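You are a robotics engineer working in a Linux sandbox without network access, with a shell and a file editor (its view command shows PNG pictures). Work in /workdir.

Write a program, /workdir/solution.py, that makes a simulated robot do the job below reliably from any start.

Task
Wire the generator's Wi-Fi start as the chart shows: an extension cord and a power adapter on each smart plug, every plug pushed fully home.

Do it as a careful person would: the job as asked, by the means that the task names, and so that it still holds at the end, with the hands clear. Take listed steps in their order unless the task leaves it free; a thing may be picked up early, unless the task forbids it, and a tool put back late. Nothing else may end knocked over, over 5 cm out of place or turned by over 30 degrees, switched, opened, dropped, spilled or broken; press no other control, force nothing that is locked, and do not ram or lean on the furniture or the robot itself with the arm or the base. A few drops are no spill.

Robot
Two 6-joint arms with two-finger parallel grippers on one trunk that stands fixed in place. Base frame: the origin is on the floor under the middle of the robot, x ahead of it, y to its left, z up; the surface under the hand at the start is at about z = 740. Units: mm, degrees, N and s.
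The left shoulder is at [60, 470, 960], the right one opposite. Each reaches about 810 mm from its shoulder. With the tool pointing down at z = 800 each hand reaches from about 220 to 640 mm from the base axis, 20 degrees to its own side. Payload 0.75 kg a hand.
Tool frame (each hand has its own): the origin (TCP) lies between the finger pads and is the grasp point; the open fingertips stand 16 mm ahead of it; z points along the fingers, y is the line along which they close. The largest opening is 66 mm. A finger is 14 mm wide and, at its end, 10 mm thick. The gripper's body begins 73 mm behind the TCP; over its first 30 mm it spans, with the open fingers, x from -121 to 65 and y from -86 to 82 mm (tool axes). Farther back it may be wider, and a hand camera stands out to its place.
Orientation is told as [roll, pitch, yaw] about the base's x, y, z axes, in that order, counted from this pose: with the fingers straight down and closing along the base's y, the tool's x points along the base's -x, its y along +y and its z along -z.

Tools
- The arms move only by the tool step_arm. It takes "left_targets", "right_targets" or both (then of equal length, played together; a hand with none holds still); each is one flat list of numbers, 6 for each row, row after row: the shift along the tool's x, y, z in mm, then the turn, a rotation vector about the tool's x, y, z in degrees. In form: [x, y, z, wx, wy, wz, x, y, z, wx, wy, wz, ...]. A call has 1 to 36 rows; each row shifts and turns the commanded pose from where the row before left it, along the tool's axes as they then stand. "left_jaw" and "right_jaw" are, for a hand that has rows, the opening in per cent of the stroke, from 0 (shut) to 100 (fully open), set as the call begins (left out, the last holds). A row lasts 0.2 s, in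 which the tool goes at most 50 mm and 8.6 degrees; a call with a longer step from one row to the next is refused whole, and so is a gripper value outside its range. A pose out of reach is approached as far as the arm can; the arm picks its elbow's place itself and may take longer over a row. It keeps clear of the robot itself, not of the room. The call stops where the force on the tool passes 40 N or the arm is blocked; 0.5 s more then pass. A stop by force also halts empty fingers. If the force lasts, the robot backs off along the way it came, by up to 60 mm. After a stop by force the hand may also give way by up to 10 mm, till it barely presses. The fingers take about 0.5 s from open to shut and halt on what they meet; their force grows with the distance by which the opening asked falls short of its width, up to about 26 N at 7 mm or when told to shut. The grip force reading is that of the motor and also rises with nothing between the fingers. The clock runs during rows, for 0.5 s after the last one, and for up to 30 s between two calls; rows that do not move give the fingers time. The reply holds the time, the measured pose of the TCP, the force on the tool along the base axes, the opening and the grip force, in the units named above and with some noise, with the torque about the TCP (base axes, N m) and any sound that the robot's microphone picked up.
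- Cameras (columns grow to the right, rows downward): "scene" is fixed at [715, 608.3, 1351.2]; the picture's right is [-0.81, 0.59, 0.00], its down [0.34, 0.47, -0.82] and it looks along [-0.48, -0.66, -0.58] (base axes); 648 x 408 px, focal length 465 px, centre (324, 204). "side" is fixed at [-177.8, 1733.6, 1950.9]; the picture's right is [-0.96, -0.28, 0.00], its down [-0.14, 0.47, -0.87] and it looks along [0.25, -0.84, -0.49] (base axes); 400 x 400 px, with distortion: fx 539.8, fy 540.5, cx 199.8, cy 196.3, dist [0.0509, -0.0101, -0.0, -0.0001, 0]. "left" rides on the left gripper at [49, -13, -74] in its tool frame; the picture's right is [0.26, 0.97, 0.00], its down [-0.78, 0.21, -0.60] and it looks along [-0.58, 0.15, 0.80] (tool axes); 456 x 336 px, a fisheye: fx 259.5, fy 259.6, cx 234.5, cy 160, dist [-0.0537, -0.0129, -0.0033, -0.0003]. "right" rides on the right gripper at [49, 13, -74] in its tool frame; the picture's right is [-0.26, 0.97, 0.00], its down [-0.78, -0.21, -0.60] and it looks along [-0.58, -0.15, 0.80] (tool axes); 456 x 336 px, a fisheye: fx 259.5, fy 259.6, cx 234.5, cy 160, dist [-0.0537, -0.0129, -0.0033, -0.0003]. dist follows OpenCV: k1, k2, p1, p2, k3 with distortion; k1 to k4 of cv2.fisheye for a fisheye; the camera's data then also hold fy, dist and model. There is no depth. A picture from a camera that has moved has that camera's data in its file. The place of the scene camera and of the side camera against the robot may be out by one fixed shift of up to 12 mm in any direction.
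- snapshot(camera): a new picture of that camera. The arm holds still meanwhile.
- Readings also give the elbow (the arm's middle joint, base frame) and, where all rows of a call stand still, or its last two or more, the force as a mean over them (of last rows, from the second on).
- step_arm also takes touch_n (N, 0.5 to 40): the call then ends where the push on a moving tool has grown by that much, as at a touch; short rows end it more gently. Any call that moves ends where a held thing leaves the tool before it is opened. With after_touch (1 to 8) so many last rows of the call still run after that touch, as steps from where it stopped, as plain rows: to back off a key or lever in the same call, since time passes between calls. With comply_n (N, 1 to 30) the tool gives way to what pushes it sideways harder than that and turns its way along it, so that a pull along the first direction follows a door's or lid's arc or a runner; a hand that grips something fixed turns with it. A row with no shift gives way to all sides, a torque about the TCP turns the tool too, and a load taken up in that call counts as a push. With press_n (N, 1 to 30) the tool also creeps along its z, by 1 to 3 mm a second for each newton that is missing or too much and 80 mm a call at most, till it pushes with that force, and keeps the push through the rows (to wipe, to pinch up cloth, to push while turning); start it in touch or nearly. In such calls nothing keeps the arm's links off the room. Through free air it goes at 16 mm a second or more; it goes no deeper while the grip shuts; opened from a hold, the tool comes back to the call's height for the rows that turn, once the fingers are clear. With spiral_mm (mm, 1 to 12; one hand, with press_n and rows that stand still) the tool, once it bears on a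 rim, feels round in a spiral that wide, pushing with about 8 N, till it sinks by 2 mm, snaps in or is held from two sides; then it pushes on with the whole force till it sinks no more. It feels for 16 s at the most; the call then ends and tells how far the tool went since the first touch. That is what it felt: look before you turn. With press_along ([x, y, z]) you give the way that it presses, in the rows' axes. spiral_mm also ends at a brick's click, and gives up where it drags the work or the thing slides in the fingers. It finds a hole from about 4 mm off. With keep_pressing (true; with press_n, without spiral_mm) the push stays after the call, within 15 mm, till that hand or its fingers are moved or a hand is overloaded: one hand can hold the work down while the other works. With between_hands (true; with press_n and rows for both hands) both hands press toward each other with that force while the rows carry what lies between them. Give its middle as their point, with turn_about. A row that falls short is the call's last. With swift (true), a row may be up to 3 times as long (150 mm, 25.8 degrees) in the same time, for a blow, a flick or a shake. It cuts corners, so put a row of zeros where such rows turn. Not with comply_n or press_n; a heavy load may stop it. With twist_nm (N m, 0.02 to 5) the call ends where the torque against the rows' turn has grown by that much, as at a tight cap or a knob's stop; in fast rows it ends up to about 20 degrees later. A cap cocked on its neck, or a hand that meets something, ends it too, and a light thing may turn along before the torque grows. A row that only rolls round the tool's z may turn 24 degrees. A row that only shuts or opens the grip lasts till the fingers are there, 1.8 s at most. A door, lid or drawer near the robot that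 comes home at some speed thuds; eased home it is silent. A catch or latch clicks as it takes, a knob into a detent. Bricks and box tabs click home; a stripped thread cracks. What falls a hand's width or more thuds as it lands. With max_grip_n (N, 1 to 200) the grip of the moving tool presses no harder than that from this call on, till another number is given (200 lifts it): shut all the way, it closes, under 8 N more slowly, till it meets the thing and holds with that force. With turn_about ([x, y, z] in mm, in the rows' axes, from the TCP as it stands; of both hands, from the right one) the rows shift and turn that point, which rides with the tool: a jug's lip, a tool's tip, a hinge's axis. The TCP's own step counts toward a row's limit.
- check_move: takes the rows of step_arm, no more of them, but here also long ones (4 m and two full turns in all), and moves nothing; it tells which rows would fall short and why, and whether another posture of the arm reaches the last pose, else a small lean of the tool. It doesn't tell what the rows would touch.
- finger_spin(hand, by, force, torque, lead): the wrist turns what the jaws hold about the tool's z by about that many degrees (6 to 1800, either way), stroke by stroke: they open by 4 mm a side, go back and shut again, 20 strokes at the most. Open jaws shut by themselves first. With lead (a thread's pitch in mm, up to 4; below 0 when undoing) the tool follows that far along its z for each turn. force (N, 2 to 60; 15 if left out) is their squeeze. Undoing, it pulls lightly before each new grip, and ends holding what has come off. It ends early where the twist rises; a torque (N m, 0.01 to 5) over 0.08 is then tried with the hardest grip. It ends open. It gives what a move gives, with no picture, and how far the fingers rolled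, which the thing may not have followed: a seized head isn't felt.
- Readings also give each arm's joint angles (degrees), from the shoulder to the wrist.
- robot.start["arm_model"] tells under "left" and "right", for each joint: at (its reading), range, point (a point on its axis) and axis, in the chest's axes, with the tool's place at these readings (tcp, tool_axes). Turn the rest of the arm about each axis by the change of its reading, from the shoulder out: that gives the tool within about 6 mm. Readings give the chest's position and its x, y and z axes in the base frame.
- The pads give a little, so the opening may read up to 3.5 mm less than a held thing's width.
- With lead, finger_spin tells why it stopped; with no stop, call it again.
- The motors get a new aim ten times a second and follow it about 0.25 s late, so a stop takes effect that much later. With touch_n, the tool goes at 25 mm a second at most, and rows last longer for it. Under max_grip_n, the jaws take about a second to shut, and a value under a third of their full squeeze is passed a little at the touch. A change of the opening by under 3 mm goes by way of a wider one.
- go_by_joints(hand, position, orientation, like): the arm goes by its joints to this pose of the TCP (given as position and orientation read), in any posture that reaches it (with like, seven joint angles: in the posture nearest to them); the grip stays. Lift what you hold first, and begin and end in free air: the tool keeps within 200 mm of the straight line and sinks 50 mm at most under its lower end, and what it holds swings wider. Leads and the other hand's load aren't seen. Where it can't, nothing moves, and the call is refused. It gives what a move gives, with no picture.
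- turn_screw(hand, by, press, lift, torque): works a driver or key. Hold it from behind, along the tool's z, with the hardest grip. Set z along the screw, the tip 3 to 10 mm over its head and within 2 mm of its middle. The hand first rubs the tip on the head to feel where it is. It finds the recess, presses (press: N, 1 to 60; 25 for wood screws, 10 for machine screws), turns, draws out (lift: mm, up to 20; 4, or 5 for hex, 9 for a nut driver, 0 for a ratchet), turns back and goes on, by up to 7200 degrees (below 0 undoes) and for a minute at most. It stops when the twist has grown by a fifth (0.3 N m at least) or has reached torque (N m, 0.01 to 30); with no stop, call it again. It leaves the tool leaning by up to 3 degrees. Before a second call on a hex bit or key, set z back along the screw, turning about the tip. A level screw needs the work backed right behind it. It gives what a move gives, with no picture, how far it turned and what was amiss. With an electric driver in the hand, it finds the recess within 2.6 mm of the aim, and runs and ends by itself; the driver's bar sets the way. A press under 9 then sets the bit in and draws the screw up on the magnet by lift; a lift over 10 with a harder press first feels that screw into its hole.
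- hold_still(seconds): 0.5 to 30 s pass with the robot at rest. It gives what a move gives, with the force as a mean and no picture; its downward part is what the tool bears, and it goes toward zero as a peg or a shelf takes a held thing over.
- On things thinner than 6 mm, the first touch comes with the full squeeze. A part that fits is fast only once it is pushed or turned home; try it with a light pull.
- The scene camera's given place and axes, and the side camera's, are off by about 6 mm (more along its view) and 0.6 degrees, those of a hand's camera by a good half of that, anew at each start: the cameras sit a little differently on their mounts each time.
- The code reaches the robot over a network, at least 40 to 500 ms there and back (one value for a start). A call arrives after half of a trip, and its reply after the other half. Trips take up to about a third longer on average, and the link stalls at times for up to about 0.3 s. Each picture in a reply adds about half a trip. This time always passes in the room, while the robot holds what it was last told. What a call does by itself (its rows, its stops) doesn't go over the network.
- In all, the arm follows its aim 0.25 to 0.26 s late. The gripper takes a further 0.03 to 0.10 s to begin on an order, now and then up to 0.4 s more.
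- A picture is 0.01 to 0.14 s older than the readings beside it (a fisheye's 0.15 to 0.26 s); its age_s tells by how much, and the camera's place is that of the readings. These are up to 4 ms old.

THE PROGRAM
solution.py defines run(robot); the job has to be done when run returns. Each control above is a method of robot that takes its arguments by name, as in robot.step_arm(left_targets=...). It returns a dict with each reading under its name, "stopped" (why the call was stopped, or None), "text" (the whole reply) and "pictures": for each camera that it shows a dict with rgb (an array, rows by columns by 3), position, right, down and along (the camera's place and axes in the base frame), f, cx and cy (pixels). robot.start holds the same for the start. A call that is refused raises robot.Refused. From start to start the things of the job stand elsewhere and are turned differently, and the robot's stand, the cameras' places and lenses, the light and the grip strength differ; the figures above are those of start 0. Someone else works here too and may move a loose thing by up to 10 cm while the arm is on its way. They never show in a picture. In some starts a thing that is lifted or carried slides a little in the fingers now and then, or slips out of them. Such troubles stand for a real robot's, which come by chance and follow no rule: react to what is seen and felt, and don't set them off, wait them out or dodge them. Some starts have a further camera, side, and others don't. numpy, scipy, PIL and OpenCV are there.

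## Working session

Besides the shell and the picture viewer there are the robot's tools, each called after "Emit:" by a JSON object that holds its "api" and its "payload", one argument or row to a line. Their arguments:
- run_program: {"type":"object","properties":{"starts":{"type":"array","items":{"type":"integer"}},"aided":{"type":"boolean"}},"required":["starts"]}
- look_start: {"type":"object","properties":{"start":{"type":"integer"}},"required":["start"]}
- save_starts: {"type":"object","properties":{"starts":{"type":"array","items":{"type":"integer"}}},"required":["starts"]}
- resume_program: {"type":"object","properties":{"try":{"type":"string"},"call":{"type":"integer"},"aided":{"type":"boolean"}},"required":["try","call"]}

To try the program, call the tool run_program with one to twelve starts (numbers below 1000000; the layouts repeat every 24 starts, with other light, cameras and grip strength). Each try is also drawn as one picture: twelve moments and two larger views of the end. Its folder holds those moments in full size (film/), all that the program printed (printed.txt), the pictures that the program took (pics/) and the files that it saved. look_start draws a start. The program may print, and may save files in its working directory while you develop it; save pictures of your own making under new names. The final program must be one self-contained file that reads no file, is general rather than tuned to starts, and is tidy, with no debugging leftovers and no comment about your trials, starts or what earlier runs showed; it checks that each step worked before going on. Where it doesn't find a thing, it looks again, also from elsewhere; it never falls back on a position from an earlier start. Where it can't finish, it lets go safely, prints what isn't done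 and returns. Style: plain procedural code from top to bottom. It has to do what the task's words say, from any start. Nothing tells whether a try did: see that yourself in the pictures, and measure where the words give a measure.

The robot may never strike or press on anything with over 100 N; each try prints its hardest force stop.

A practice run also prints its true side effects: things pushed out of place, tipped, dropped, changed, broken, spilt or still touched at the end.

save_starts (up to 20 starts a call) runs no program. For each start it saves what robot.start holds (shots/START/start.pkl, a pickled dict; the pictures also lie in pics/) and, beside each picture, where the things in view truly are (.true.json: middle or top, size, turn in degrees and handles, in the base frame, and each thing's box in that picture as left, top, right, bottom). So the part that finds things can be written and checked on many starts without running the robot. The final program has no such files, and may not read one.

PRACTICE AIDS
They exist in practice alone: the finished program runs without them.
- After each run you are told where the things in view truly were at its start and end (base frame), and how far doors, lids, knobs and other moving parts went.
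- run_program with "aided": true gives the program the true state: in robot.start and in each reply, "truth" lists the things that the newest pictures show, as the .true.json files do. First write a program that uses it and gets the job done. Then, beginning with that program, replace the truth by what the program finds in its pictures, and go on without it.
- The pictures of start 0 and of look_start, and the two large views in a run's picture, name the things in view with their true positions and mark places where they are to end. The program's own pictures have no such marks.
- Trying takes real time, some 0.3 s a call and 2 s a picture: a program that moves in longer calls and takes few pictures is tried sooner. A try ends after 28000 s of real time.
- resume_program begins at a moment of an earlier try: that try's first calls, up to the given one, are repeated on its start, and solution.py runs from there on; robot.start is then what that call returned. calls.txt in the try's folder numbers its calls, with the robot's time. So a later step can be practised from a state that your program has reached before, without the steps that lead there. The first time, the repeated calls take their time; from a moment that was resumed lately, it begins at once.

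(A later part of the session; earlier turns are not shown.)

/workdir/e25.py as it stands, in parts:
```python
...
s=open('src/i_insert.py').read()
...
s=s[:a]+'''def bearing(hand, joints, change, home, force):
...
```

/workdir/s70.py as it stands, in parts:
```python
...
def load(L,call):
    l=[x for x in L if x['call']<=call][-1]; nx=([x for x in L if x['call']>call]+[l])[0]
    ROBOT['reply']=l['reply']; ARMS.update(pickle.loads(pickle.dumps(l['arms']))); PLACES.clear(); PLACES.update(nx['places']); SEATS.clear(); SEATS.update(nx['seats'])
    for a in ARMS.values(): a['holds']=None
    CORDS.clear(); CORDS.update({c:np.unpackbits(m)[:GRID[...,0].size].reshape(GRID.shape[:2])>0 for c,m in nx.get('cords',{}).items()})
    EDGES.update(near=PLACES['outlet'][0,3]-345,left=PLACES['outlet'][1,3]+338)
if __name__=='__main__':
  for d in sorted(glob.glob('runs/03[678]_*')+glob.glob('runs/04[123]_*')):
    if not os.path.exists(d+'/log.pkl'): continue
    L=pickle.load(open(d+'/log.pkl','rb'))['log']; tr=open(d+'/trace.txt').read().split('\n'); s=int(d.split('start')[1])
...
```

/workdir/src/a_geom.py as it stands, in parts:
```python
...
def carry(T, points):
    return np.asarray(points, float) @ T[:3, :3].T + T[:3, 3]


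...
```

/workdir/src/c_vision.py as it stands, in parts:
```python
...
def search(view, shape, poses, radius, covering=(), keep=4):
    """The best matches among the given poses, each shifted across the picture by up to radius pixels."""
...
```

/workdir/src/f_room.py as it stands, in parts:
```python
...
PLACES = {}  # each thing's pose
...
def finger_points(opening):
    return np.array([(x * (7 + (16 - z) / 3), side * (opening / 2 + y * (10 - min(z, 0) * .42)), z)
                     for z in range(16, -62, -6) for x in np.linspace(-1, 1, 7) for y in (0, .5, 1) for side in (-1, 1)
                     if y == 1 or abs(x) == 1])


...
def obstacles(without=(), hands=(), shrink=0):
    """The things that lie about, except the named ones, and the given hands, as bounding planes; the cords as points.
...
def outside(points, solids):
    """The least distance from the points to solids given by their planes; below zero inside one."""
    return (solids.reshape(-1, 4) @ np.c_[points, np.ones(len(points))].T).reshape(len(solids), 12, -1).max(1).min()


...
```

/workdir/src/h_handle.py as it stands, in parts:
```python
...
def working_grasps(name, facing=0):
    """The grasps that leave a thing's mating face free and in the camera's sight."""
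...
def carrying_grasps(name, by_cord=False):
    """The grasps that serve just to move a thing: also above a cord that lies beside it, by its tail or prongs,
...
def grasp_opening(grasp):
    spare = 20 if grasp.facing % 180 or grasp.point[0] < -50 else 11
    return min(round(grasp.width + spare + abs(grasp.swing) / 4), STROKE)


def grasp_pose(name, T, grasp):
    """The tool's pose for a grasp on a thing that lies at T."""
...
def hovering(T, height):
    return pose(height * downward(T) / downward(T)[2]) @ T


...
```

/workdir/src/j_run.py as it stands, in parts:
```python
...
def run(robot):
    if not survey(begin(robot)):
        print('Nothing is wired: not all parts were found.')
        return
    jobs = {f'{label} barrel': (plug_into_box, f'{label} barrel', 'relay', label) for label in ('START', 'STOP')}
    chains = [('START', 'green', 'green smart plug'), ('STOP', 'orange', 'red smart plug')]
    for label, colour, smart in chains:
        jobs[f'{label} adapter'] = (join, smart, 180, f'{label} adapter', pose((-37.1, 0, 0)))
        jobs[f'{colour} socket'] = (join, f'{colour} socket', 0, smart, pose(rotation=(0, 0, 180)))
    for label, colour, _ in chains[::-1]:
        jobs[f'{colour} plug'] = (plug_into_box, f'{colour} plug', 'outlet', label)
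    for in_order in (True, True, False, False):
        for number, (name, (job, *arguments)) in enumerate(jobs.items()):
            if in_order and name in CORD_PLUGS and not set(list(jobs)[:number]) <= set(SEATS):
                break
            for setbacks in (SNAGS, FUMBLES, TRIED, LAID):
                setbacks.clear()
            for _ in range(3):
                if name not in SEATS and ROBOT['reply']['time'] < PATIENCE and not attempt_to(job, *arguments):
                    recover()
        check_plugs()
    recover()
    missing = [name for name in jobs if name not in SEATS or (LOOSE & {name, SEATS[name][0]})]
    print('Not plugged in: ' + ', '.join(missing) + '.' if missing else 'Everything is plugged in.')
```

View /workdir/v/b.png

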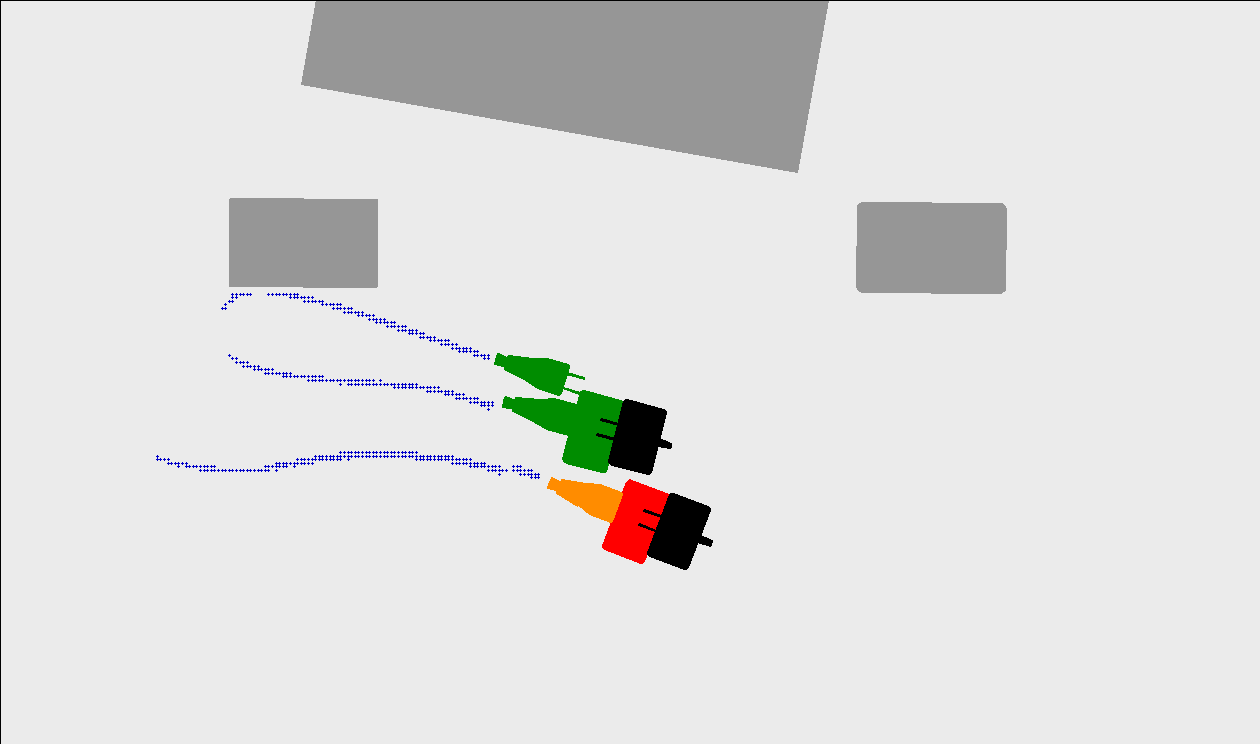

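View /workdir/v/a.png

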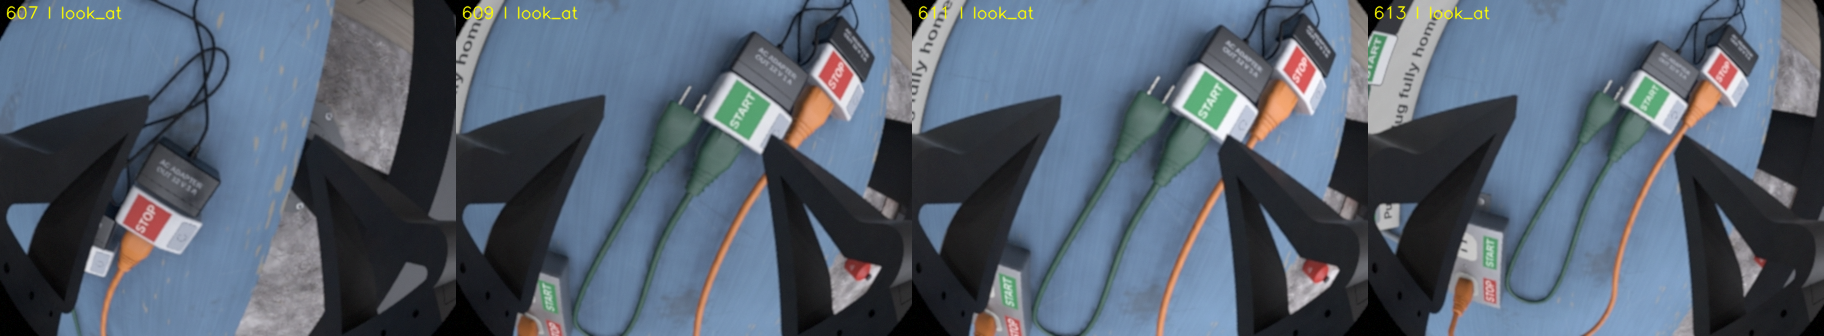

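```bash
cd /workdir; for L in 0 10 16; do for d in runs/03[3-9]_* runs/04*; do s=${d##*start}; if [ $((s%24)) = $L ] && [ -f $d/trace.txt ]; then echo "== L$L $d $(tail -1 $d/printed.txt | cut -c1-60)"; grep " take .*False\|put_down\|TROUBLE\| take left \(green\|orange\) \(plug\|socket\).*True" $d/trace.txt | sed 's/  */ /g; s/\[ /[/; s/\. / /g' | cut -d' ' -f2,4- | sed 's/put_down left/>L/; s/put_down right/>R/; s/take //; s/ smart plug/S/; s/ G((/(/; s/ False//; s/ [0-9]*\.\]/]/; s/TROUBLE the/!!/; s/ s0//' | head -22 | tr '\n' ';' | cut -c1-900; echo; fi; done; done
```

```text
== L0 runs/036_start48 Everything is plugged in.
50 right STOP barrel(-12, 0) f0 t0);59 >R [367 -194]/107;92 right START adapter(-18, 0) f180 t12);101 >R [305 -242]/81;154 >L [396 -10]/77;160 left green socket(-75, 0) f180 s-12 t-35);169 >L [280 228]/-111;193 left green socket(-14, 0) f0 t35) True;233 >R [312 13]/108;243 right redS(-18.5, 22) f90 t-24);252 >R [459 -41]/112;262 right STOP adapter(-18, 0) f0 t0);271 >R [430 -151]/91;336 >L [493 1]/99;342 left orange socket(-14, 0) f180 t0);349 >L [448 31]/-66;355 left orange socket(-14, 0) f180 t0);362 >L [369 233]/-61;368 left orange socket(-14, 0) f0 t-24);377 >L [406 193]/-68;398 left orange socket(-14, 0) f0 t35) True;447 >R [396 126]/75;

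== L0 runs/042_start144 
49 right STOP barrel(-12, 0) f0 t0);58 >R [385 -75]/106;64 right STOP barrel(-12, 0) f0 t0);73 >R [286 -180]/-104;87 !! STOP barrel is not seen in the fingers;89 >R [311 -142]/-91;104 !! STOP barrel has shifted in the fingers;106 >R [347 -155]/97;143 right START adapter(-18, 0) f180 t12);152 >R [278 -243]/96;221 >L [391 -7]/78;228 left green socket(-14, 0) f0 s-12 t24);237 >L [253 130]/-141;261 left green socket(-14, 0) f0 t35) True;299 >R [414 -6]/63;310 right redS(-18.5, 5.1) f0 t35);317 >R [328 137]/82;328 right STOP adapter(-18, 0) f0 t0);337 >R [428 -153]/92;400 >L [292 -56]/88;454 !! orange socket is nowhere to be seen;505 !! orange socket is nowhere to be seen;

== L0 runs/043_start168 
53 right STOP barrel(-12, 0) f0 t0);62 >R [385 -75]/107;68 right STOP barrel(-12, 0) f0 t0);77 >R [286 -177]/-104;91 !! STOP barrel is not seen in the fingers;93 >R [311 -139]/-92;136 right START adapter(-18, 0) f180 t12);143 >R [278 -243]/96;209 >L [392 -8]/78;215 left green socket(-14, 0) f0 s-12 t24);224 >L [253 131]/-140;244 left green socket(-14, 0) f0 t35) True;284 >R [287 58]/92;295 right redS(-18.5, 22) f90 t-24);302 >R [421 -61]/97;314 right STOP adapter(-18, 0) f0 t0);323 >R [429 -152]/92;382 >L [372 -90]/87;388 left orange socket(-14, 0) f180 t12);395 >L [387 55]/-97;407 right orange plug(13, 0) f0 t-35);410 !! arm fell short;

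== L0 runs/043_start192 
49 right STOP barrel(-12, 0) f0 t0);58 >R [367 -195]/107;93 right START adapter(-18, 0) f180 t12);102 >R [280 -242]/96;159 >L [393 -10]/77;165 left green socket(-14, 0) f0 s-12 t24);174 >L [254 131]/-140;196 left green socket(-14, 0) f0 t35) True;240 >R [284 -26]/92;250 right redS(-18.5, 22) f90 t-24);259 >R [467 -30]/156;320 >L [408 -60]/115;326 left orange socket(-14, 0) f180 t0);333 >L [420 -15]/-83;342 right green plug(-14, 0) f0 t-12);351 >R [374 -19]/-44;361 right green plug(-14, 0) f0 t-12);368 >R [489 -56]/-95;376 left orange socket(-40, 0) f180 t-50);383 >L [366 -28]/-81;407 left orange socket(-14, 0) f0 t35) True;438 >R [383 -69]/117;

== L10 runs/034_start34 

== L10 runs/037_start58 Everything is plugged in.
88 right STOP barrel(-12, 0) f0 t0);97 >R [422 -189]/109;202 >L [439 -17]/74;226 left green socket(-14, 0) f0 t35) True;268 >R [362 146]/98;278 right redS(-18.5, 22) f90 t-43);285 >R [521 9]/111;295 right STOP adapter(-18, 0) f0 t0);302 >R [491 -150]/79;359 >L [468 10]/102;383 left orange socket(-14, 0) f0 s-4 t35) True;427 >R [466 75]/88;434 left orange plug(-105, 0) f180 t-35);441 >L [513 159]/-70;447 left orange plug(-40, 0) f180 t-35);454 >L [494 202]/-58;460 left orange plug(-14, 0) f0 s-4 t35) True;501 left redS(-18.5, 5.1) f0 t-12);510 >L [516 98]/92;516 left green plug(-75, 0) f180 t0);518 !! green plug is not where it was;528 left green plug(-75, 0) f0 t35);

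== L10 runs/038_start106 Not plugged in: START adapter, green socket.
31 !! START barrel has shifted in the fingers;33 >R [482 -380]/-175;122 right STOP barrel(-12, 0) f0 t0);132 >R [424 -189]/110;150 !! STOP barrel has shifted in the fingers;152 >R [444 -230]/116;168 !! STOP barrel has shifted in the fingers;170 >R [442 -260]/121;177 right STOP barrel(-12, 0) f0 t0);185 >R [443 -260]/106;200 !! STOP barrel has shifted in the fingers;202 >R [422 -301]/135;260 >L [411 -48]/89;287 !! hand does not settle over the greenS;308 left green socket(-14, 0) f0 t32) True;386 >R [313 76]/109;397 right redS(-18.5, 22) f90 s12 t-43);406 >R [523 9]/110;416 right STOP adapter(-18, 0) f0 t0);427 >R [494 -149]/79;485 >L [482 -18]/101;506 left orange socket(-14, 0) f0 t35) True;

== L10 runs/041_start130 Not plugged in: green plug.
49 right STOP barrel(-12, 0) f0 t0);58 >R [424 -190]/109;143 >L [408 -47]/90;163 left green socket(-14, 0) f0 t32) True;201 >R [320 124]/111;211 right redS(-18.5, 22) f90 s12 t-43);220 >R [522 9]/110;230 right STOP adapter(-18, 0) f0 t0);239 >R [492 -151]/79;274 !! hand does not settle over the redS;276 >R [474 -192]/79;338 >L [468 1]/102;344 left orange socket(-14, 0) f180 t0);353 >L [461 144]/-82;375 left orange socket(-14, 0) f0 t35) True;411 >R [451 66]/87;418 left orange plug(-6, -3) f0 t12);427 >L [541 88]/-61;433 left orange plug(-14, 0) f0 t35) True;469 left redS(-18.5, 5.1) f0 t-12);480 >L [495 61]/89;488 left greenS(-18.5, 5.1) f0 t12);

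== L10 runs/042_start154 
48 right STOP barrel(-12, 0) f0 t12);57 >R [424 -189]/109;150 >L [408 -47]/89;178 left green socket(-14, 0) f0 t35) True;221 >R [315 78]/110;231 right redS(-18.5, 22) f90 t-43);238 >R [522 9]/111;248 right STOP adapter(-18, 0) f0 t0);255 >R [493 -149]/79;313 >L [473 9]/102;319 left orange socket(-14, 0) f180 t0);326 >L [495 112]/-75;354 left orange socket(-14, 0) f0 t32) True;390 >R [466 36]/103;398 left orange plug(-14, 0) f0 t35) True;522 !! green plug is nowhere to be seen;575 !! green plug is nowhere to be seen;626 !! green plug is nowhere to be seen;679 !! green plug is nowhere to be seen;730 !! green plug is nowhere to be seen;783 !! green plug is nowhere to be seen;

== L10 runs/043_start178 
50 right STOP barrel(-12, 0) f0 t0);59 >R [423 -190]/109;145 >L [406 -45]/89;169 left green socket(-14, 0) f0 t35) True;216 >R [403 105]/97;227 right redS(-18.5, 22) f90 s12 t-43);234 >R [523 9]/111;244 right STOP adapter(-18, 0) f0 t0);253 >R [492 -150]/79;314 >L [449 -13]/72;321 left orange socket(-14, 0) f180 t0);330 >L [480 122]/-84;352 left orange socket(-14, 0) f0 s-4 t35) True;388 >R [449 -54]/88;396 left orange plug(-14, 0) f0 t12);406 >L [529 96]/-5;437 right redS(-18.5, 5.1) f0 t0);439 !! redS is not where it was;493 !! green plug is nowhere to be seen;496 left orange plug(-14, 0) f0 t24);506 >L [480 86]/14;563 !! green plug is nowhere to be seen;

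== L10 runs/043_start202 Everything is plugged in.
49 right STOP barrel(-12, 0) f0 t0);60 >R [424 -189]/109;156 >L [405 -48]/90;178 left green socket(-14, 0) f0 t35) True;219 >R [400 104]/96;230 right redS(-18.5, 22) f90 t-43);239 >R [522 10]/111;249 right STOP adapter(-18, 0) f0 t0);259 >R [493 -149]/79;313 >L [473 -11]/87;319 left orange socket(-14, 0) f180 t0);326 >L [480 124]/-84;348 left orange socket(-14, 0) f0 t35) True;387 >R [444 -47]/86;395 left orange plug(-40, 0) f0 t0);403 >L [530 119]/-17;412 left redS(-18.5, 5.1) f0 t-35);421 >L [328 -91]/82;479 !! green plug is nowhere to be seen;482 left orange plug(-14, 0) f0 t12);494 >L [470 39]/-28;501 left orange plug(-14, 0) f180 t-12);

== L16 runs/035_start40 

== L16 runs/037_start64 Everything is plugged in.
50 right STOP barrel(-12, 0) f0 t0);59 >R [466 -296]/113;146 >L [447 -42]/114;152 left green socket(-75, 0) f180 t0);159 >L [279 116]/-103;180 left green socket(-14, 0) f0 t35) True;218 >R [463 22]/90;228 right greenS(-18.5, 5.1) f0 t12);239 >R [426 -79]/87;249 right redS(-18.5, 22) f90 t-43);258 >R [553 48]/113;319 >L [312 -114]/102;341 left orange socket(-14, 0) f0 t32) True;378 >R [318 -84]/90;385 left orange plug(-14, 0) f0 s4 t35) True;420 left redS(-18.5, 5.1) f0 t0);429 >L [527 144]/101;435 left green plug(-40, 0) f180 t-35);442 >L [362 -10]/-91;445 TROUBLE stopped in row 1 (left hand): the force on the tool passed its limit at 40 N (the readings are from after the stop); the commanded pose is now the measured one;458 right green plug(-105, 0) f180 t24);467 >R [310 -15]/-97;

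== L16 runs/038_start112 Everything is plugged in.
20 right START barrel(-12, 0) f0 t12);29 >R [418 -131]/109;60 right STOP barrel(-12, 0) f0 t0);67 >R [341 -260]/-128;154 >L [443 -26]/114;160 left green socket(-14, 0) f0 t0);169 >L [301 174]/-88;192 left green socket(-14, 0) f0 t35) True;234 >R [465 47]/78;244 left greenS(-18.5, 5.1) f0 t-24);253 >L [504 109]/77;263 right redS(-18.5, 22) f90 t-50);272 >R [470 -35]/113;334 >L [435 -69]/99;356 left orange socket(-14, 0) f0 t35) True;391 >R [448 -75]/78;401 right orange plug(13, 0) f0 t-43);407 TROUBLE something is in the way at the orange plug;416 right redS(-18.5, 5.1) f180 t-50);425 >R [481 -121]/89;438 right orange plug(-14, 0) f180 t12);445 >R [332 -119]/-96;

== L16 runs/042_start160 Not plugged in: orange plug.
49 right STOP barrel(-12, 0) f0 t0);56 >R [425 -137]/113;141 >L [448 -42]/114;147 left green socket(-14, 0) f180 t0);154 >L [302 115]/-88;174 left green socket(-14, 0) f0 t35) True;209 >R [327 -118]/75;220 right redS(-18.5, 22) f90 t-50);229 >R [513 7]/114;288 >L [479 -24]/102;294 left orange socket(-14, 0) f0 t0);301 >L [290 -33]/-93;323 left orange socket(-14, 0) f0 t35) True;356 >R [308 -271]/89;392 right orange plug(-14, 0) f0 t0);399 >R [470 -137]/-87;409 right orange plug(-14, 0) f0 t0);418 >R [422 -115]/-92;428 right greenS(-18.5, 5.1) f0 t12);435 >R [407 51]/86;445 right orange plug(-14, 0) f0 t0);454 >R [481 -79]/-57;

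== L16 runs/043_start184 Everything is plugged in.
52 right STOP barrel(-12, 0) f0 t0);61 >R [425 -136]/113;67 right STOP barrel(-12, 0) f0 t0);74 >R [287 -296]/-97;182 >L [448 -45]/114;188 left green socket(-14, 0) f0 t0);195 >L [302 95]/-88;217 left green socket(-14, 0) f0 t35) True;225 TROUBLE stopped in row 1 (left hand): the force on the tool passed its limit at 40 N (the readings are from after the stop); the commanded pose is now the measured one;227 >R [447 -47]/114;239 left orange socket(-14, 0) f0 t0);248 >L [285 -11]/-123;273 left green socket(-14, 0) f0 t35) True;310 >R [445 -9]/89;320 right redS(-18.5, 22) f90 t-35);327 >R [569 45]/129;398 >L [321 -151]/99;420 left orange socket(-14, 0) f0 t35) True;450 >R [322 -161]/79;460 right greenS(-18.5, 5.1) f180 t-24);471 >R [330 146]/61;481 right orange plug(-40, 0) f0 t0);

== L16 runs/043_start208 
47 right STOP barrel(-12, 0) f0 t0);54 >R [425 -137]/113;146 >L [447 -42]/114;152 left green socket(-14, 0) f0 t0);159 >L [302 114]/-88;179 left green socket(-14, 0) f0 t35) True;219 >R [447 16]/75;230 right redS(-18.5, 22) f90 s12 t-35);239 >R [569 45]/128;314 !! arm fell short;323 !! STOP adapter is not seen at the redS;325 !! STOP adapter is not seen in the fingers;327 >R [446 -222]/112;334 >L [555 52]/115;394 TROUBLE stopped in row 2 (left hand): the arm was blocked (arm near the other arm); the commanded pose is now the measured one;405 TROUBLE stopped in row 3 (left hand): the arm was blocked (arm near the other arm); the commanded pose is now the measured one;416 TROUBLE stopped in row 3 (left hand): the arm was blocked (arm near the other arm); the commanded pose is now the measured one;427 TROUBLE stopped in row 3 (left hand): the arm was blocked (arm near the other arm); the co
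```

```bash
cd /workdir; python3 s70.py 2>&1 | sort -n -s -k1,1 | cut -c1-150
```

```text
 0 042 144 228 green socket  at  261,  45/ -95 z750 up1.0 | swing needed  None tight    -8 empty   -12 | l green socket -14 -> ok
 0 042 144 785 orange socket at  417, -28/-102 z750 up1.0 | swing needed  None tight  None empty     0 | r green smart plug -18.5 -> again
 0 042 144 805 orange socket at  461, -99/ -90 z750 up1.0 | swing needed  None tight  None empty     4 | r green smart plug -18.5 -> TROUBLE
 0 043 168 215 green socket  at  261,  45/ -95 z749 up1.0 | swing needed  None tight    -8 empty   -12 | l green socket -14 -> ok
 0 043 168 388 orange socket at  394,  56/ -66 z751 up1.0 | swing needed   -16 tight     0 empty     0 | l orange socket -14 -> again
 0 043 168 404 orange socket at  464,  76/ -73 z750 up1.0 | swing needed  None tight  None empty     0 | r orange plug 13 -> TROUBLE
 0 043 168 416 orange socket at  390,  46/ -82 z750 up1.0 | swing needed  None tight     0 empty     0 | l orange socket -6 -> TROUBLE
 0 043 168 574 green plug    at  396,  26/-111 z750 up1.0 | swing needed     8 tight     0 empty     0 | l green smart plug -18.5 -> again
 0 043 168 600 green plug    at  413, -25/-104 z749 up1.0 | swing needed  None tight  None empty     0 | l green smart plug -18.5 -> again
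 0 043 168 618 green plug    at  429,  39/-102 z749 up1.0 | swing needed  None tight  None empty     0 | l green smart plug -18.5 -> ok
 0 043 168 695 green plug    at  360, 109/ -65 z750 up1.0 | swing needed     0 tight     0 empty     0 | l green plug -40 -> TROUBLE
 0 043 192 165 green socket  at  262,  45/ -95 z750 up1.0 | swing needed  None tight    -8 empty    -8 | l green socket -14 -> ok
 0 043 192 326 orange socket at  428,  29/ -37 z751 up1.0 | swing needed  None tight   -20 empty   -20 | l orange socket -14 -> again
 0 043 192 339 orange socket at  424, -18/ -67 z751 up1.0 | swing needed   -28 tight     0 empty     0 | r green plug -14 -> again
 0 043 192 358 orange socket at  423,  -6/ -42 z750 up1.0 | swing needed  None tight   -16 empty   -16 | r green plug -14 -> again
 0 043 192 376 orange socket at  469, -67/ -65 z750 up1.0 | swing needed  None tight  None empty     0 | l orange socket -40 -> ok
 0 043 192 445 orange plug   at  516, -15/ -42 z750 up1.0 | swing needed  None tight  None empty    -8 | l red smart plug -18.5 -> again
 0 043 192 463 orange plug   at  491,   1/ -60 z750 up1.0 | swing needed  None tight   -20 empty     0 | l red smart plug -18.5 -> again
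 0 043 192 481 orange plug   at  490,   0/ -65 z750 up1.0 | swing needed  None tight   -16 empty     0 | l orange plug -40 -> ok
 2 038 98  318 orange socket at  441,  77/-129 z750 up1.0 | swing needed     8 tight     8 empty     0 | l orange socket -14 -> again
 2 038 98  332 orange socket at  445,  70/ -91 z750 up1.0 | swing needed  None tight     0 empty     0 | l orange plug -40 -> ok
 2 041 122 290 orange socket at  441,  77/-129 z750 up1.0 | swing needed     8 tight     4 empty     0 | l orange socket -14 -> again
 2 041 122 305 orange socket at  448,  71/ -90 z750 up1.0 | swing needed  None tight     0 empty     0 | l orange plug -40 -> ok
 7 038 103 309 orange socket at  517, -41/-112 z750 up1.0 | swing needed  None tight  None empty    32 | r orange socket -14 -> ok
 7 038 103 433 green plug    at  323, -49/ -50 z750 up1.0 | swing needed   -20 tight   -20 empty   -20 | l green plug -14 -> ok
 7 041 127 313 orange socket at  517, -42/-111 z750 up1.0 | swing needed  None tight  None empty    32 | r orange socket -14 -> ok
 7 041 127 449 green plug    at  296, -46/ -59 z750 up1.0 | swing needed  None tight  None empty   -20 | r green smart plug -18.5 -> again
 7 041 127 468 green plug    at  299,-110/ -60 z750 up1.0 | swing needed  None tight  None empty   -16 | r green smart plug -18.5 -> again
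 7 041 127 488 green plug    at  348,-146/ -48 z750 up1.0 | swing needed   -24 tight   -20 empty   -24 | r green plug -14 -> ok
 7 042 151 293 orange socket at  516, -43/-111 z750 up1.0 | swing needed  None tight  None empty    32 | r orange socket -14 -> ok
 7 042 151 413 green plug    at  358,-103/ -60 z750 up1.0 | swing needed    -8 tight    -8 empty    -8 | r green smart plug -18.5 -> ok
10 038 106 672 orange plug   at  569, 117/ -57 z750 up1.0 | swing needed  None tight  None empty     0 | l orange plug -14 -> ok
10 041 130 344 orange socket at  469, 169/ -37 z750 up1.0 | swing needed   -12 tight    -8 empty   -12 | l orange socket -14 -> ok
10 041 130 418 orange plug   at  580, 127/ -60 z750 up1.0 | swing needed  None tight  None empty    -4 | l orange plug -6 -> ok
10 041 130 486 green plug    at  392, 108/-116 z754 up1.0 | swing needed  None tight  None empty     0 | l green smart plug -18.5 -> ok
10 041 130 666 green plug    at  370, 109/-119 z750 up0.8 | swing needed    -8 tight     0 empty     0 | l green plug -40 -> ok
10 042 154 319 orange socket at  483, 157/ -29 z750 up1.0 | swing needed  None tight   -12 empty   -20 | l orange socket -14 -> ok
10 043 178 321 orange socket at  469, 166/ -39 z750 up1.0 | swing needed    -8 tight    -8 empty    -8 | l orange socket -14 -> ok
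10 043 178 396 orange plug   at  545, 145/  39 z750 up1.0 | swing needed  None tight  None empty  None | l orange plug -14 -> again
10 043 178 414 orange plug   at  538, 109/  29 z750 up1.0 | swing needed  None tight  None empty  None | r red smart plug -18.5 -> TROUBLE
10 043 178 443 orange plug   at  538, 109/  28 z750 up1.0 | swing needed  None tight  None empty  None | l orange plug -14 -> TROUBLE
10 043 178 496 orange plug   at  538, 109/  28 z751 up1.0 | swing needed  None tight  None empty  None | l orange plug -14 -> again
10 043 178 513 orange plug   at  486,  96/  31 z750 up1.0 | swing needed  None tight  None empty  None | None -> TROUBLE
10 043 178 566 orange plug   at  485,  96/  31 z750 up1.0 | swing needed  None tight  None empty  None | None -> TROUBLE
10 043 178 619 orange plug   at  485,  96/  31 z751 up1.0 | swing needed  None tight  None empty  None | None -> TROUBLE
10 043 178 672 orange plug   at  485,  96/  31 z750 up1.0 | swing needed  None tight  None empty  None | None -> TROUBLE
10 043 178 725 orange plug   at  485,  96/  32 z750 up1.0 | swing needed  None tight  None empty  None | None -> TROUBLE
10 043 178 778 orange plug   at  485,  96/  31 z751 up1.0 | swing needed  None tight  None empty  None | None -> TROUBLE
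10 043 202 319 orange socket at  468, 168/ -39 z751 up1.0 | swing needed    -8 tight    -4 empty    -8 | l orange socket -14 -> ok
10 043 202 395 orange plug   at  550, 181/  -2 z750 up1.0 | swing needed  None tight  None empty   -36 | l orange plug -40 -> again
10 043 202 410 orange plug   at  533, 117/ -17 z750 up1.0 | swing needed   -24 tight   -24 empty   -24 | l red smart plug -18.5 -> again
10 043 202 429 orange plug   at  531, 122/ -13 z751 up1.0 | swing needed   -32 tight   -32 empty   -32 | l orange plug -14 -> TROUBLE
10 043 202 482 orange plug   at  531, 121/ -12 z750 up1.0 | swing needed   -32 tight   -32 empty   -32 | l orange plug -14 -> again
10 043 202 501 orange plug   at  471,  36/ -36 z750 up1.0 | swing needed   -40 tight   -32 empty   -16 | l orange plug -14 -> again
10 043 202 514 orange plug   at  531,  79/ -31 z750 up1.0 | swing needed   -16 tight   -12 empty   -16 | l orange plug -14 -> again
10 043 202 527 orange plug   at  551,  59/ -36 z750 up1.0 | swing needed    -8 tight    -8 empty    -8 | l orange plug -14 -> ok
10 043 202 601 green plug    at  401,  22/-118 z750 up1.0 | swing needed  None tight  None empty     0 | r green plug 13 -> ok
11 041 131 367 orange plug   at  545,  85/ -80 z750 up1.0 | swing needed  None tight  None empty     0 | l orange plug -14 -> again
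11 041 131 384 orange plug   at  425, 138/ -93 z750 up1.0 | swing needed  None tight  None empty     0 | l red smart plug -18.5 -> again
11 041 131 400 orange plug   at  460, 118/ -98 z749 up1.0 | swing needed  None tight  None empty     0 | l red smart plug -18.5 -> again
11 041 131 424 orange plug   at  452,  28/ -70 z750 up1.0 | swing needed  None tight  None empty     0 | l red smart plug -18.5 -> again
11 041 131 444 orange plug   at  495,  70/ -67 z750 up1.0 | swing needed  None tight  None empty     0 | l red smart plug -18.5 -> TROUBLE
11 041 131 784 orange plug   at  416,  11/ -56 z750 up1.0 | swing needed  None tight  None empty     0 | l red smart plug -18.5 -> again
11 041 131 802 orange plug   at  453,  32/ -71 z750 up1.0 | swing needed  None tight  None empty     0 | l red smart plug -18.5 -> again
11 041 131 818 orange plug   at  496,  85/ -84 z749 up1.0 | swing needed  None tight  None empty     0 | l red smart plug -18.5 -> TROUBLE
11 042 155 525 orange plug   at  623,  77/ -30 z750 up1.0 | swing needed  None tight  None empty    -8 | l orange plug -14 -> ok
11 042 155 583 green plug    at  354,-132/ -92 z750 up1.0 | swing needed  None tight  None empty     0 | l green plug -40 -> ok
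15 038 111 304 orange socket at  530, 134/ -77 z751 up1.0 | swing needed  None tight  None empty     0 | l orange socket -6 -> ok
15 038 111 382 orange plug   at  578, 147/ -17 z750 up1.0 | swing needed  None tight  None empty  None | l orange plug -40 -> again
15 038 111 399 orange plug   at  510, 124/ -41 z750 up1.0 | swing needed   -36 tight   -28 empty     0 | l orange plug -6 -> TROUBLE
16 038 112 160 green socket  at  320, 113/ -88 z750 up1.0 | swing needed  None tight     0 empty     0 | l green socket -14 -> ok
16 038 112 398 orange plug   at  381,-138/-110 z750 up1.0 | swing needed  None tight  None empty    16 | r orange plug 13 -> TROUBLE
16 038 112 413 orange plug   at  388,-122/-102 z750 up1.0 | swing needed  None tight  None empty     0 | r red smart plug -18.5 -> again
16 038 112 434 orange plug   at  388,-138/-111 z750 up1.0 | swing needed    20 tight    16 empty    20 | r orange plug -14 -> ok
16 038 112 532 green plug    at  435, 143/-130 z750 up1.0 | swing needed    16 tight    12 empty     0 | l green plug 13 -> ok
16 042 160 147 green socket  at  321, 114/ -88 z750 up1.0 | swing needed  None tight     0 empty     0 | l green socket -14 -> ok
16 042 160 294 orange socket at  306,   7/-108 z750 up1.0 | swing needed  None tight     0 empty     0 | l orange socket -14 -> ok
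16 042 160 390 orange plug   at  478,-172/ -42 z750 up1.0 | swing needed  None tight  None empty  None | r orange plug -14 -> again
16 042 160 406 orange plug   at  491,-151/ -46 z750 up1.0 | swing needed  None tight  None empty  None | r orange plug -14 -> again
16 042 160 425 orange plug   at  463,-156/ -41 z750 up1.0 | swing needed  None tight  None empty  None | r green smart plug -18.5 -> again
16 042 160 442 orange plug   at  463,-156/ -42 z750 up1.0 | swing needed  None tight  None empty  None | r orange plug -14 -> again
16 042 160 461 orange plug   at  496, -80/ -23 z750 up1.0 | swing needed  None tight   -36 empty   -36 | l green smart plug -18.5 -> again
16 042 160 479 orange plug   at  496, -82/ -24 z750 up1.0 | swing needed   -32 tight   -32 empty   -32 | r orange plug -14 -> TROUBLE
16 042 160 501 orange plug   at  431, -61/ -20 z750 up1.0 | swing needed  None tight  None empty   -40 | l green plug -14 -> again
16 042 160 517 orange plug   at  431, -61/ -20 z750 up1.0 | swing needed  None tight  None empty   -40 | r orange plug -14 -> TROUBLE
16 042 160 538 orange plug   at  416,   3/  -5 z750 up1.0 | swing needed  None tight  None empty  None | l green smart plug -18.5 -> again
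16 042 160 556 orange plug   at  415,   4/  -5 z750 up1.0 | swing needed  None tight  None empty  None | l orange plug -14 -> again
16 042 160 574 orange plug   at  423,  61/  -1 z750 up1.0 | swing needed  None tight  None empty  None | l green plug -14 -> again
16 042 160 590 orange plug   at  423,  61/   0 z750 up1.0 | swing needed  None tight  None empty  None | l green plug -14 -> TROUBLE
16 042 160 594 orange plug   at  423,  61/  -1 z750 up1.0 | swing needed  None tight  None empty  None | l green plug -14 -> TROUBLE
16 042 160 598 orange plug   at  423,  61/  -1 z751 up1.0 | swing needed  None tight  None empty  None | l green plug -14 -> TROUBLE
16 042 160 602 orange plug   at  423,  61/  -1 z750 up1.0 | swing needed  None tight  None empty  None | l green plug -14 -> TROUBLE
16 042 160 606 orange plug   at  423,  62/  -1 z750 up1.0 | swing needed  None tight  None empty  None | l green plug -14 -> TROUBLE
16 042 160 610 orange plug   at  423,  62/  -1 z750 up1.0 | swing needed  None tight  None empty  None | l green plug -14 -> TROUBLE
16 042 160 614 orange plug   at  423,  61/  -1 z750 up1.0 | swing needed  None tight  None empty  None | l green plug -14 -> TROUBLE
16 042 160 670 orange plug   at  423,  61/  -1 z750 up1.0 | swing needed  None tight  None empty  None | l green smart plug -18.5 -> again
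16 042 160 696 orange plug   at  423,  61/  -1 z750 up1.0 | swing needed  None tight  None empty  None | None -> TROUBLE
16 042 160 704 orange plug   at  423,  61/  -1 z750 up1.0 | swing needed  None tight  None empty  None | None -> TROUBLE
16 042 160 712 orange plug   at  423,  61/  -1 z750 up1.0 | swing needed  None tight  None empty  None | None -> TROUBLE
16 043 184 188 green socket  at  321, 114/ -88 z750 up1.0 | swing needed  None tight     0 empty     0 | l green socket -14 -> ok
16 043 184 237 green socket  at  302,  91/ -85 z750 up1.0 | swing needed     0 tight     0 empty     0 | l orange socket -14 -> ok
16 043 184 457 orange plug   at  368,-163/-100 z750 up1.0 | swing needed  None tight  None empty    12 | r green smart plug -18.5 -> again
16 043 184 478 orange plug   at  371,-162/ -96 z749 up1.0 | swing needed  None tight  None empty     8 | r orange plug -40 -> ok
16 043 184 564 green plug    at  477,  87/-105 z750 up1.0 | swing needed  None tight     0 empty     0 | l green smart plug -18.5 -> again
16 043 184 582 green plug    at  446, 104/ -90 z750 up1.0 | swing needed  None tight  None empty     0 | l green plug -40 -> ok
16 043 208 152 green socket  at  321, 114/ -88 z750 up1.0 | swing needed  None tight     0 empty     0 | l green socket -14 -> ok
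16 043 208 547 orange plug   at  380, -78/ -66 z750 up1.0 | swing needed  None tight  None empty     0 | l orange plug -40 -> ok
16 043 208 613 green plug    at  482,  29/-107 z750 up1.0 | swing needed  None tight  None empty     0 | r START barrel -12 -> TROUBLE
16 043 208 621 green plug    at  482,  29/-107 z750 up1.0 | swing needed  None tight  None empty     0 | r START barrel -12 -> TROUBLE
16 043 208 629 green plug    at  482,  29/-107 z750 up1.0 | swing needed  None tight  None empty     0 | r START barrel -12 -> TROUBLE
16 043 208 740 green plug    at  482,  30/-107 z750 up1.0 | swing needed  None tight  None empty     0 | None -> TROUBLE
16 043 208 748 green plug    at  482,  29/-107 z750 up1.0 | swing needed  None tight  None empty     0 | None -> TROUBLE
16 043 208 760 green plug    at  484,  28/-106 z750 up1.0 | swing needed  None tight  None empty     0 | None -> TROUBLE
16 043 208 774 green plug    at  484,  27/-105 z750 up1.0 | swing needed  None tight  None empty     0 | None -> TROUBLE
16 043 208 784 green plug    at  482,  30/-107 z750 up1.0 | swing needed  None tight  None empty     0 | None -> TROUBLE
16 043 208 792 green plug    at  482,  29/-107 z750 up1.0 | swing needed  None tight  None empty     0 | None -> TROUBLE
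16 043 208 802 green plug    at  482,  30/-107 z750 up1.0 | swing needed  None tight  None empty     0 | None -> TROUBLE
16 043 208 810 green plug    at  482,  29/-107 z750 up1.0 | swing needed  None tight  None empty     0 | None -> TROUBLE
16 043 208 820 green plug    at  483,  29/-107 z750 up1.0 | swing needed  None tight  None empty     0 | None -> TROUBLE
20 038 116 154 green socket  at  310, 185/-117 z750 up1.0 | swing needed   -16 tight     0 empty     0 | l green socket -40 -> ok
20 038 116 376 orange plug   at  519,  94/-116 z751 up1.0 | swing needed  None tight  None empty     0 | l orange plug -14 -> ok
20 038 116 444 orange plug   at  462, 255/-129 z749 up0.9 | swing needed     8 tight     0 empty     0 | l orange plug -40 -> TROUBLE
20 038 116 452 orange plug   at  462, 254/-128 z749 up0.9 | swing needed     8 tight     0 empty     0 | l red smart plug -18.5 -> ok
20 038 116 643 green plug    at  450, 247/ -91 z751 up1.0 | swing needed  None tight  None empty     0 | l red smart plug -18.5 -> TROUBLE
20 038 116 671 green plug    at  415, 170/-158 z759 up1.0 | swing needed   -12 tight    -8 empty     0 | l green plug -40 -> TROUBLE
20 038 116 687 green plug    at  422, 234/-159 z752 up1.0 | swing needed  None tight  None empty     0 | l red smart plug -18.5 -> again
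20 038 116 709 green plug    at  437, 190/-155 z750 up1.0 | swing needed  None tight  None empty     0 | l red smart plug -18.5 -> again
20 038 116 728 green plug    at  423, 165/-163 z750 up1.0 | swing needed  None tight  None empty     0 | l green plug -14 -> TROUBLE
20 038 116 755 green plug    at  327, 224/-153 z760 up1.0 | swing needed  None tight  None empty     0 | l green plug -40 -> ok
20 038 116 870 green plug    at  572, 196/ -97 z749 up0.0 | swing needed  None tight  None empty  None | l green plug -145 -> TROUBLE
20 041 140 357 orange plug   at  521,  97/-114 z750 up1.0 | swing needed  None tight  None empty     0 | l red smart plug -18.5 -> again
20 041 140 375 orange plug   at  522,  84/-103 z750 up1.0 | swing needed    16 tight    16 empty     0 | l orange plug -14 -> ok
21 038 117 262 orange socket at  492,  77/-122 z750 up1.0 | swing needed    28 tight    24 empty     0 | l orange socket -14 -> ok
21 038 117 338 orange plug   at  536,  17/-108 z750 up1.0 | swing needed    28 tight    28 empty    16 | r red smart plug -18.5 -> again
21 038 117 357 orange plug   at  541,   0/ -94 z750 up1.0 | swing needed    16 tight    16 empty     8 | l orange plug -14 -> ok
21 038 117 532 orange plug   at  493, 225/-170 z750 up1.0 | swing needed  None tight  None empty    12 | l orange plug -14 -> TROUBLE
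21 038 117 895 green plug    at  353,  65/ -89 z750 up1.0 | swing needed  None tight  None empty     0 | l green plug -40 -> ok
21 038 117 986 orange plug   at  522, 153/  90 z750 up1.0 | swing needed  None tight  None empty  None | l orange plug -40 -> TROUBLE
21 038 117 994 orange plug   at  521, 153/  91 z749 up1.0 | swing needed  None tight  None empty  None | l orange plug -40 -> again
21 038 117 1010 orange plug   at  367, 270/  11 z765 up1.0 | swing needed  None tight  None empty  None | l orange plug -14 -> TROUBLE
21 038 117 1022 orange plug   at  365, 272/  11 z757 up1.0 | swing needed  None tight  None empty  None | l green plug -14 -> again
21 038 117 1048 orange plug   at  365, 255/   5 z773 up1.0 | swing needed  None tight  None empty  None | l orange plug -14 -> again
21 038 117 1065 orange plug   at  341, 191/ -19 z755 up1.0 | swing needed   -32 tight   -32 empty   -32 | l green smart plug -18.5 -> ok
21 038 117 1112 green plug    at  440,  14/ 170 z750 up1.0 | swing needed  None tight  None empty  None | l green plug -40 -> ok
21 041 141 272 orange socket at  492,  76/-121 z751 up1.0 | swing needed    36 tight    24 empty     0 | l orange socket -14 -> again
21 041 141 287 orange socket at  442,  77/-123 z751 up1.0 | swing needed     8 tight     8 empty     0 | l orange socket -14 -> ok
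21 041 141 392 orange plug   at  525,  47/ -93 z751 up1.0 | swing needed  None tight     8 empty     0 | l red smart plug -18.5 -> again
21 041 141 410 orange plug   at  516,  60/ -95 z750 up1.0 | swing needed     8 tight     8 empty     0 | l orange plug -14 -> ok
21 041 141 441 orange plug   at  508,  45/ -95 z753 up1.0 | swing needed  None tight     4 empty     0 | l orange plug -40 -> ok
21 041 141 481 orange plug   at  473,  89/ -90 z750 up1.0 | swing needed  None tight   -16 empty     0 | l red smart plug -18.5 -> ok
21 041 141 550 green plug    at  384,  78/ -84 z750 up1.0 | swing needed  None tight     0 empty     0 | l green plug -40 -> ok
21 042 165 282 orange socket at  492,  76/-121 z751 up1.0 | swing needed    36 tight    24 empty     0 | l orange socket -14 -> ok
23 038 119 342 green socket  at  283,  99/ -78 z750 up1.0 | swing needed    -8 tight    -8 empty    -8 | l green socket -14 -> again
23 038 119 355 green socket  at  401, 160/ -76 z749 up1.0 | swing needed  None tight     0 empty     0 | l green plug -6 -> again
23 038 119 371 green socket  at  374, 168/ -65 z750 up1.0 | swing needed  None tight     0 empty     0 | l green socket -6 -> again
23 038 119 386 green socket  at  396, 209/ -61 z750 up1.0 | swing needed   -24 tight     0 empty     0 | l green socket -14 -> ok
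23 038 119 642 orange socket at  435,  97/-117 z749 up1.0 | swing needed    16 tight     0 empty     0 | l orange socket -14 -> ok
23 038 119 1063 orange plug   at  432, 146/ -79 z749 up1.0 | swing needed    24 tight     0 empty     0 | l orange plug -14 -> ok
23 038 119 1160 green plug    at  333,  45/-120 z750 up1.0 | swing needed    36 tight    28 empty     0 | l green plug 13 -> again
23 038 119 1173 green plug    at  293,  42/-104 z750 up1.0 | swing needed    20 tight    12 empty     0 | l green smart plug -18.5 -> ok
23 041 143 237 green socket  at  280, 101/ -78 z750 up1.0 | swing needed   -12 tight    -8 empty   -12 | l green socket -14 -> ok
23 041 143 393 orange socket at  432,  98/-116 z750 up1.0 | swing needed    16 tight    16 empty     0 | l orange socket -14 -> ok
23 041 143 472 orange plug   at  529,  30/ -75 z750 up1.0 | swing needed    12 tight     8 empty     0 | l orange plug -14 -> ok
23 042 167 179 green socket  at  283,  99/ -79 z750 up1.0 | swing needed    -8 tight    -8 empty    -8 | l green socket -14 -> ok
23 042 167 320 orange socket at  434,  97/-117 z750 up1.0 | swing needed    16 tight    16 empty     0 | l orange socket -14 -> ok
```

```bash
cd /workdir; cat > s72.py <<'E'
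__name__='x'; exec(open('s70.py').read())
rows=[]
for d in sorted(glob.glob('runs/03[678]_*')+glob.glob('runs/04[123]_*')):
    if not os.path.exists(d+'/log.pkl'): continue
    L=pickle.load(open(d+'/log.pkl','rb'))['log']; tr=open(d+'/trace.txt').read().split('\n')
    for i,t in enumerate(tr):
        m=re.match(r'\s*(\d+)\s+\d+\s+take (\w+) ((?:green|orange) (?:plug|socket)) G\(\((-?[\d.]+), (-?[\d.]+)\) f(\d+) s(-?\d+) t(-?\d+)\) (\w+)',t)
        if not m or float(m[4])<-50: continue
        call,hand,name=int(m[1]),m[2],m[3]; load(L,call+2)
        g=[g for g in working_grasps(name)*(m[9]=='True')+carrying_grasps(name) if g.point==(float(m[4]),float(m[5])) and g.facing==int(m[6]) and g.swing==int(m[7]) and int(g.tilt)==int(m[8])]
        if not g: continue
        g=g[0]; goal=grasp_pose(name,PLACES[name],g); room=obstacles([name]); P=[carry(hovering(goal,h),finger_points(grasp_opening(g))) for h in (0,10,25)]; P=np.vstack(P)
        c=outside(P,room[0]); k=room[1].query(P)[0].min()
        end=next((u for u in tr[i+1:] if re.search(r'TROUBLE|put_down|meeting|insert',u)),'')
        rows.append((c,k,m[9],d[5:],call,name,g.point,re.sub(r'.*TROUBLE','!!',end)[:50] if 'TROUBLE' in end else 'ok'))
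print(len(rows))
for r in sorted(rows):
    if r[0]<3 or r[1]<2.5 or r[-1]!='ok': print('%5.1f %5.1f'%r[:2],*r[2:])
E
python3 s72.py
```

```text
386
-14.5  68.3 False 038_start112 401 orange plug (13, 0) !! something is in the way at the orange plug
 -4.6   inf False 037_start64 477 green plug (13, 0) ok
 -4.3  57.4 False 038_start111 304 orange socket (-6, -3) ok
 -2.0   inf False 037_start63 404 orange socket (-40, 0) ok
 -2.0   3.2 False 043_start184 582 green plug (-40, 0) ok
 -1.4  42.2 False 038_start117 1112 green plug (-40, 0) ok
 -0.4   inf False 037_start81 584 green plug (-40, 0) !! stopped in row 1 (left hand): the force on the 
 -0.3   8.8 False 038_start116 728 green plug (-14, 0) ok
 -0.2  45.8 False 043_start168 215 green socket (-14, 0) ok
 -0.1  44.5 False 042_start144 228 green socket (-14, 0) ok
  0.4  44.5 False 043_start192 165 green socket (-14, 0) ok
  0.4  59.7 False 038_start111 399 orange plug (-6, 3) ok
  0.6   inf False 037_start81 598 green plug (-40, 0) !! stopped in row 1 (left hand): the force on the 
  0.9  21.9 False 043_start192 376 orange socket (-40, 0) ok
  1.2  19.1 False 038_start117 895 green plug (-40, 0) ok
  1.4   inf False 036_start48 368 orange socket (-14, 0) ok
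  1.4  33.7 False 042_start155 525 orange plug (-14, 0) ok
  1.8  28.3 True 042_start164 371 orange plug (-14, 0) !! the hand cannot reach STOP on the outlet
  2.0  31.4 True 041_start140 388 orange plug (-14, 0) ok
  2.1   5.9 False 038_start117 994 orange plug (-40, 0) ok
  2.1   inf False 036_start50 298 orange socket (-40, 0) ok
  2.3   3.4 False 038_start117 986 orange plug (-40, 0) !! the orange plug is not where it was
  2.6  28.4 True 038_start116 402 orange plug (-14, 0) !! the orange plug is not where it was
  2.6  27.5 True 038_start116 436 orange plug (-14, 0) !! the orange plug is not where it was
  2.8  54.0 True 038_start116 482 orange plug (-14, 0) ok
  2.8  28.3 True 038_start116 410 orange plug (-14, 0) !! the orange plug is not where it was
  2.9  68.6 False 043_start202 604 green plug (13, 0) ok
  2.9  41.9 False 041_start122 307 orange plug (-40, 0) ok
  2.9  28.1 True 038_start116 428 orange plug (-14, 0) !! the orange plug is not where it was
  3.0  34.5 True 041_start130 650 green plug (-14, 0) !! something is in the way at the green plug
  3.2  36.6 True 041_start130 617 green plug (-14, 0) !! something is in the way at the green plug
  3.5  30.9 True 038_start116 392 orange plug (-14, 0) !! the orange plug is not where it was
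  3.7  15.7 True 038_start106 738 green plug (-14, 0) !! the green plug is not seen in the fingers
  3.9  35.5 True 041_start130 633 green plug (-14, 0) !! something is in the way at the green plug
  4.1  13.6 True 043_start168 796 green plug (-14, 0) !! the green plug is not where it was
  4.5  27.1 True 038_start116 418 orange plug (-14, 0) !! the orange plug is not where it was
  4.6   4.6 True 038_start117 960 green plug (-14, 0) !! something is in the way at the green plug
  4.7  38.0 True 041_start130 601 green plug (-14, 0) !! something is in the way at the green plug
  4.8  13.3 True 043_start168 639 green plug (-14, 0) !! the green plug is not where it was
  4.8  12.5 True 043_start168 661 green plug (-14, 0) !! the green plug is not where it was
  4.9   7.2 True 043_start168 758 green plug (-14, 0) !! the green plug is not where it was
  4.9 110.8 True 038_start116 470 orange plug (-14, 0) !! something is in the way at the orange plug
  5.1   inf True 037_start58 543 green plug (-14, 0) !! something is in the way at the green plug
  5.3  40.5 True 041_start130 585 green plug (-14, 0) !! something is in the way at the green plug
  5.7   inf True 037_start81 394 orange socket (-14, 0) !! something is in the way at the orange socket
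  6.7  44.3 True 041_start141 425 orange plug (-14, 0) !! something is in the way at the orange plug
  7.1  42.9 True 041_start130 569 green plug (-14, 0) !! something is in the way at the green plug
  8.6  33.9 True 043_start208 456 orange socket (-14, 0) !! stopped in row 1 (left hand): the force on the 
  9.4  44.0 True 041_start130 552 green plug (-14, 0) !! something is in the way at the green plug
  9.5   0.8 False 043_start192 481 orange plug (-40, 0) ok
  9.8   4.8 True 038_start117 974 green plug (-14, 0) !! something is in the way at the green plug
 10.5  40.9 True 041_start130 536 green plug (-14, 0) !! something is in the way at the green plug
 12.1  12.2 False 038_start116 671 green plug (-40, 0) !! the green plug is not where it was
 12.2  37.1 True 042_start164 349 orange plug (-14, 0) !! the orange plug has shifted in the fingers
 12.3   inf False 037_start81 412 orange socket (-40, 0) !! something is in the way at the orange socket
 12.5   0.5 False 042_start160 294 orange socket (-14, 0) ok
 13.1  38.2 False 043_start168 695 green plug (-40, 0) !! the green plug is not where it was
 13.4  44.5 True 041_start130 520 green plug (-14, 0) !! something is in the way at the green plug
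 13.7  48.7 True 041_start130 504 green plug (-14, 0) !! something is in the way at the green plug
 15.3  40.3 True 041_start141 497 orange plug (-14, 0) !! the orange plug is not where it was
 16.3  18.6 False 038_start117 532 orange plug (-14, 0) !! the orange plug is not where it was
 16.5   inf False 037_start79 687 green plug (-14, 0) !! something is in the way at the green plug
 17.6  59.4 True 041_start130 695 green plug (-14, 0) !! something is in the way at the green plug
 18.2  60.3 True 041_start130 679 green plug (-14, 0) !! something is in the way at the green plug
 18.7  10.3 False 038_start116 444 orange plug (-40, 0) !! the orange plug is not where it was
 20.2  45.1 True 041_start141 457 orange plug (-14, 0) !! the hand does not settle over the orange plug
 27.4   inf True 037_start81 455 orange socket (-14, 0) !! something is in the way at the orange socket
 28.8   1.9 False 038_start119 1063 orange plug (-14, 0) ok
 30.1  70.3 False 043_start168 407 orange plug (13, 0) !! the arm fell short
 30.3  35.7 True 041_start141 358 orange plug (-14, 0) !! something is in the way at the orange plug
 32.3   inf True 037_start58 572 green plug (-14, 0) !! something is in the way at the green plug
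 32.5   inf True 037_start58 588 green plug (-14, 0) !! something is in the way at the green plug
 33.2   5.8 True 043_start184 217 green socket (-14, 0) !! stopped in row 1 (left hand): the force on the 
 34.3   0.6 False 043_start184 188 green socket (-14, 0) ok
 34.4   0.6 False 042_start160 147 green socket (-14, 0) ok
 34.7   0.8 False 043_start208 152 green socket (-14, 0) ok
 35.0   0.8 False 038_start112 160 green socket (-14, 0) ok
 37.0  23.2 False 038_start117 1010 orange plug (-14, 0) !! the orange plug is not where it was
 46.9   inf True 037_start58 622 green plug (-14, 0) !! something is in the way at the green plug
```

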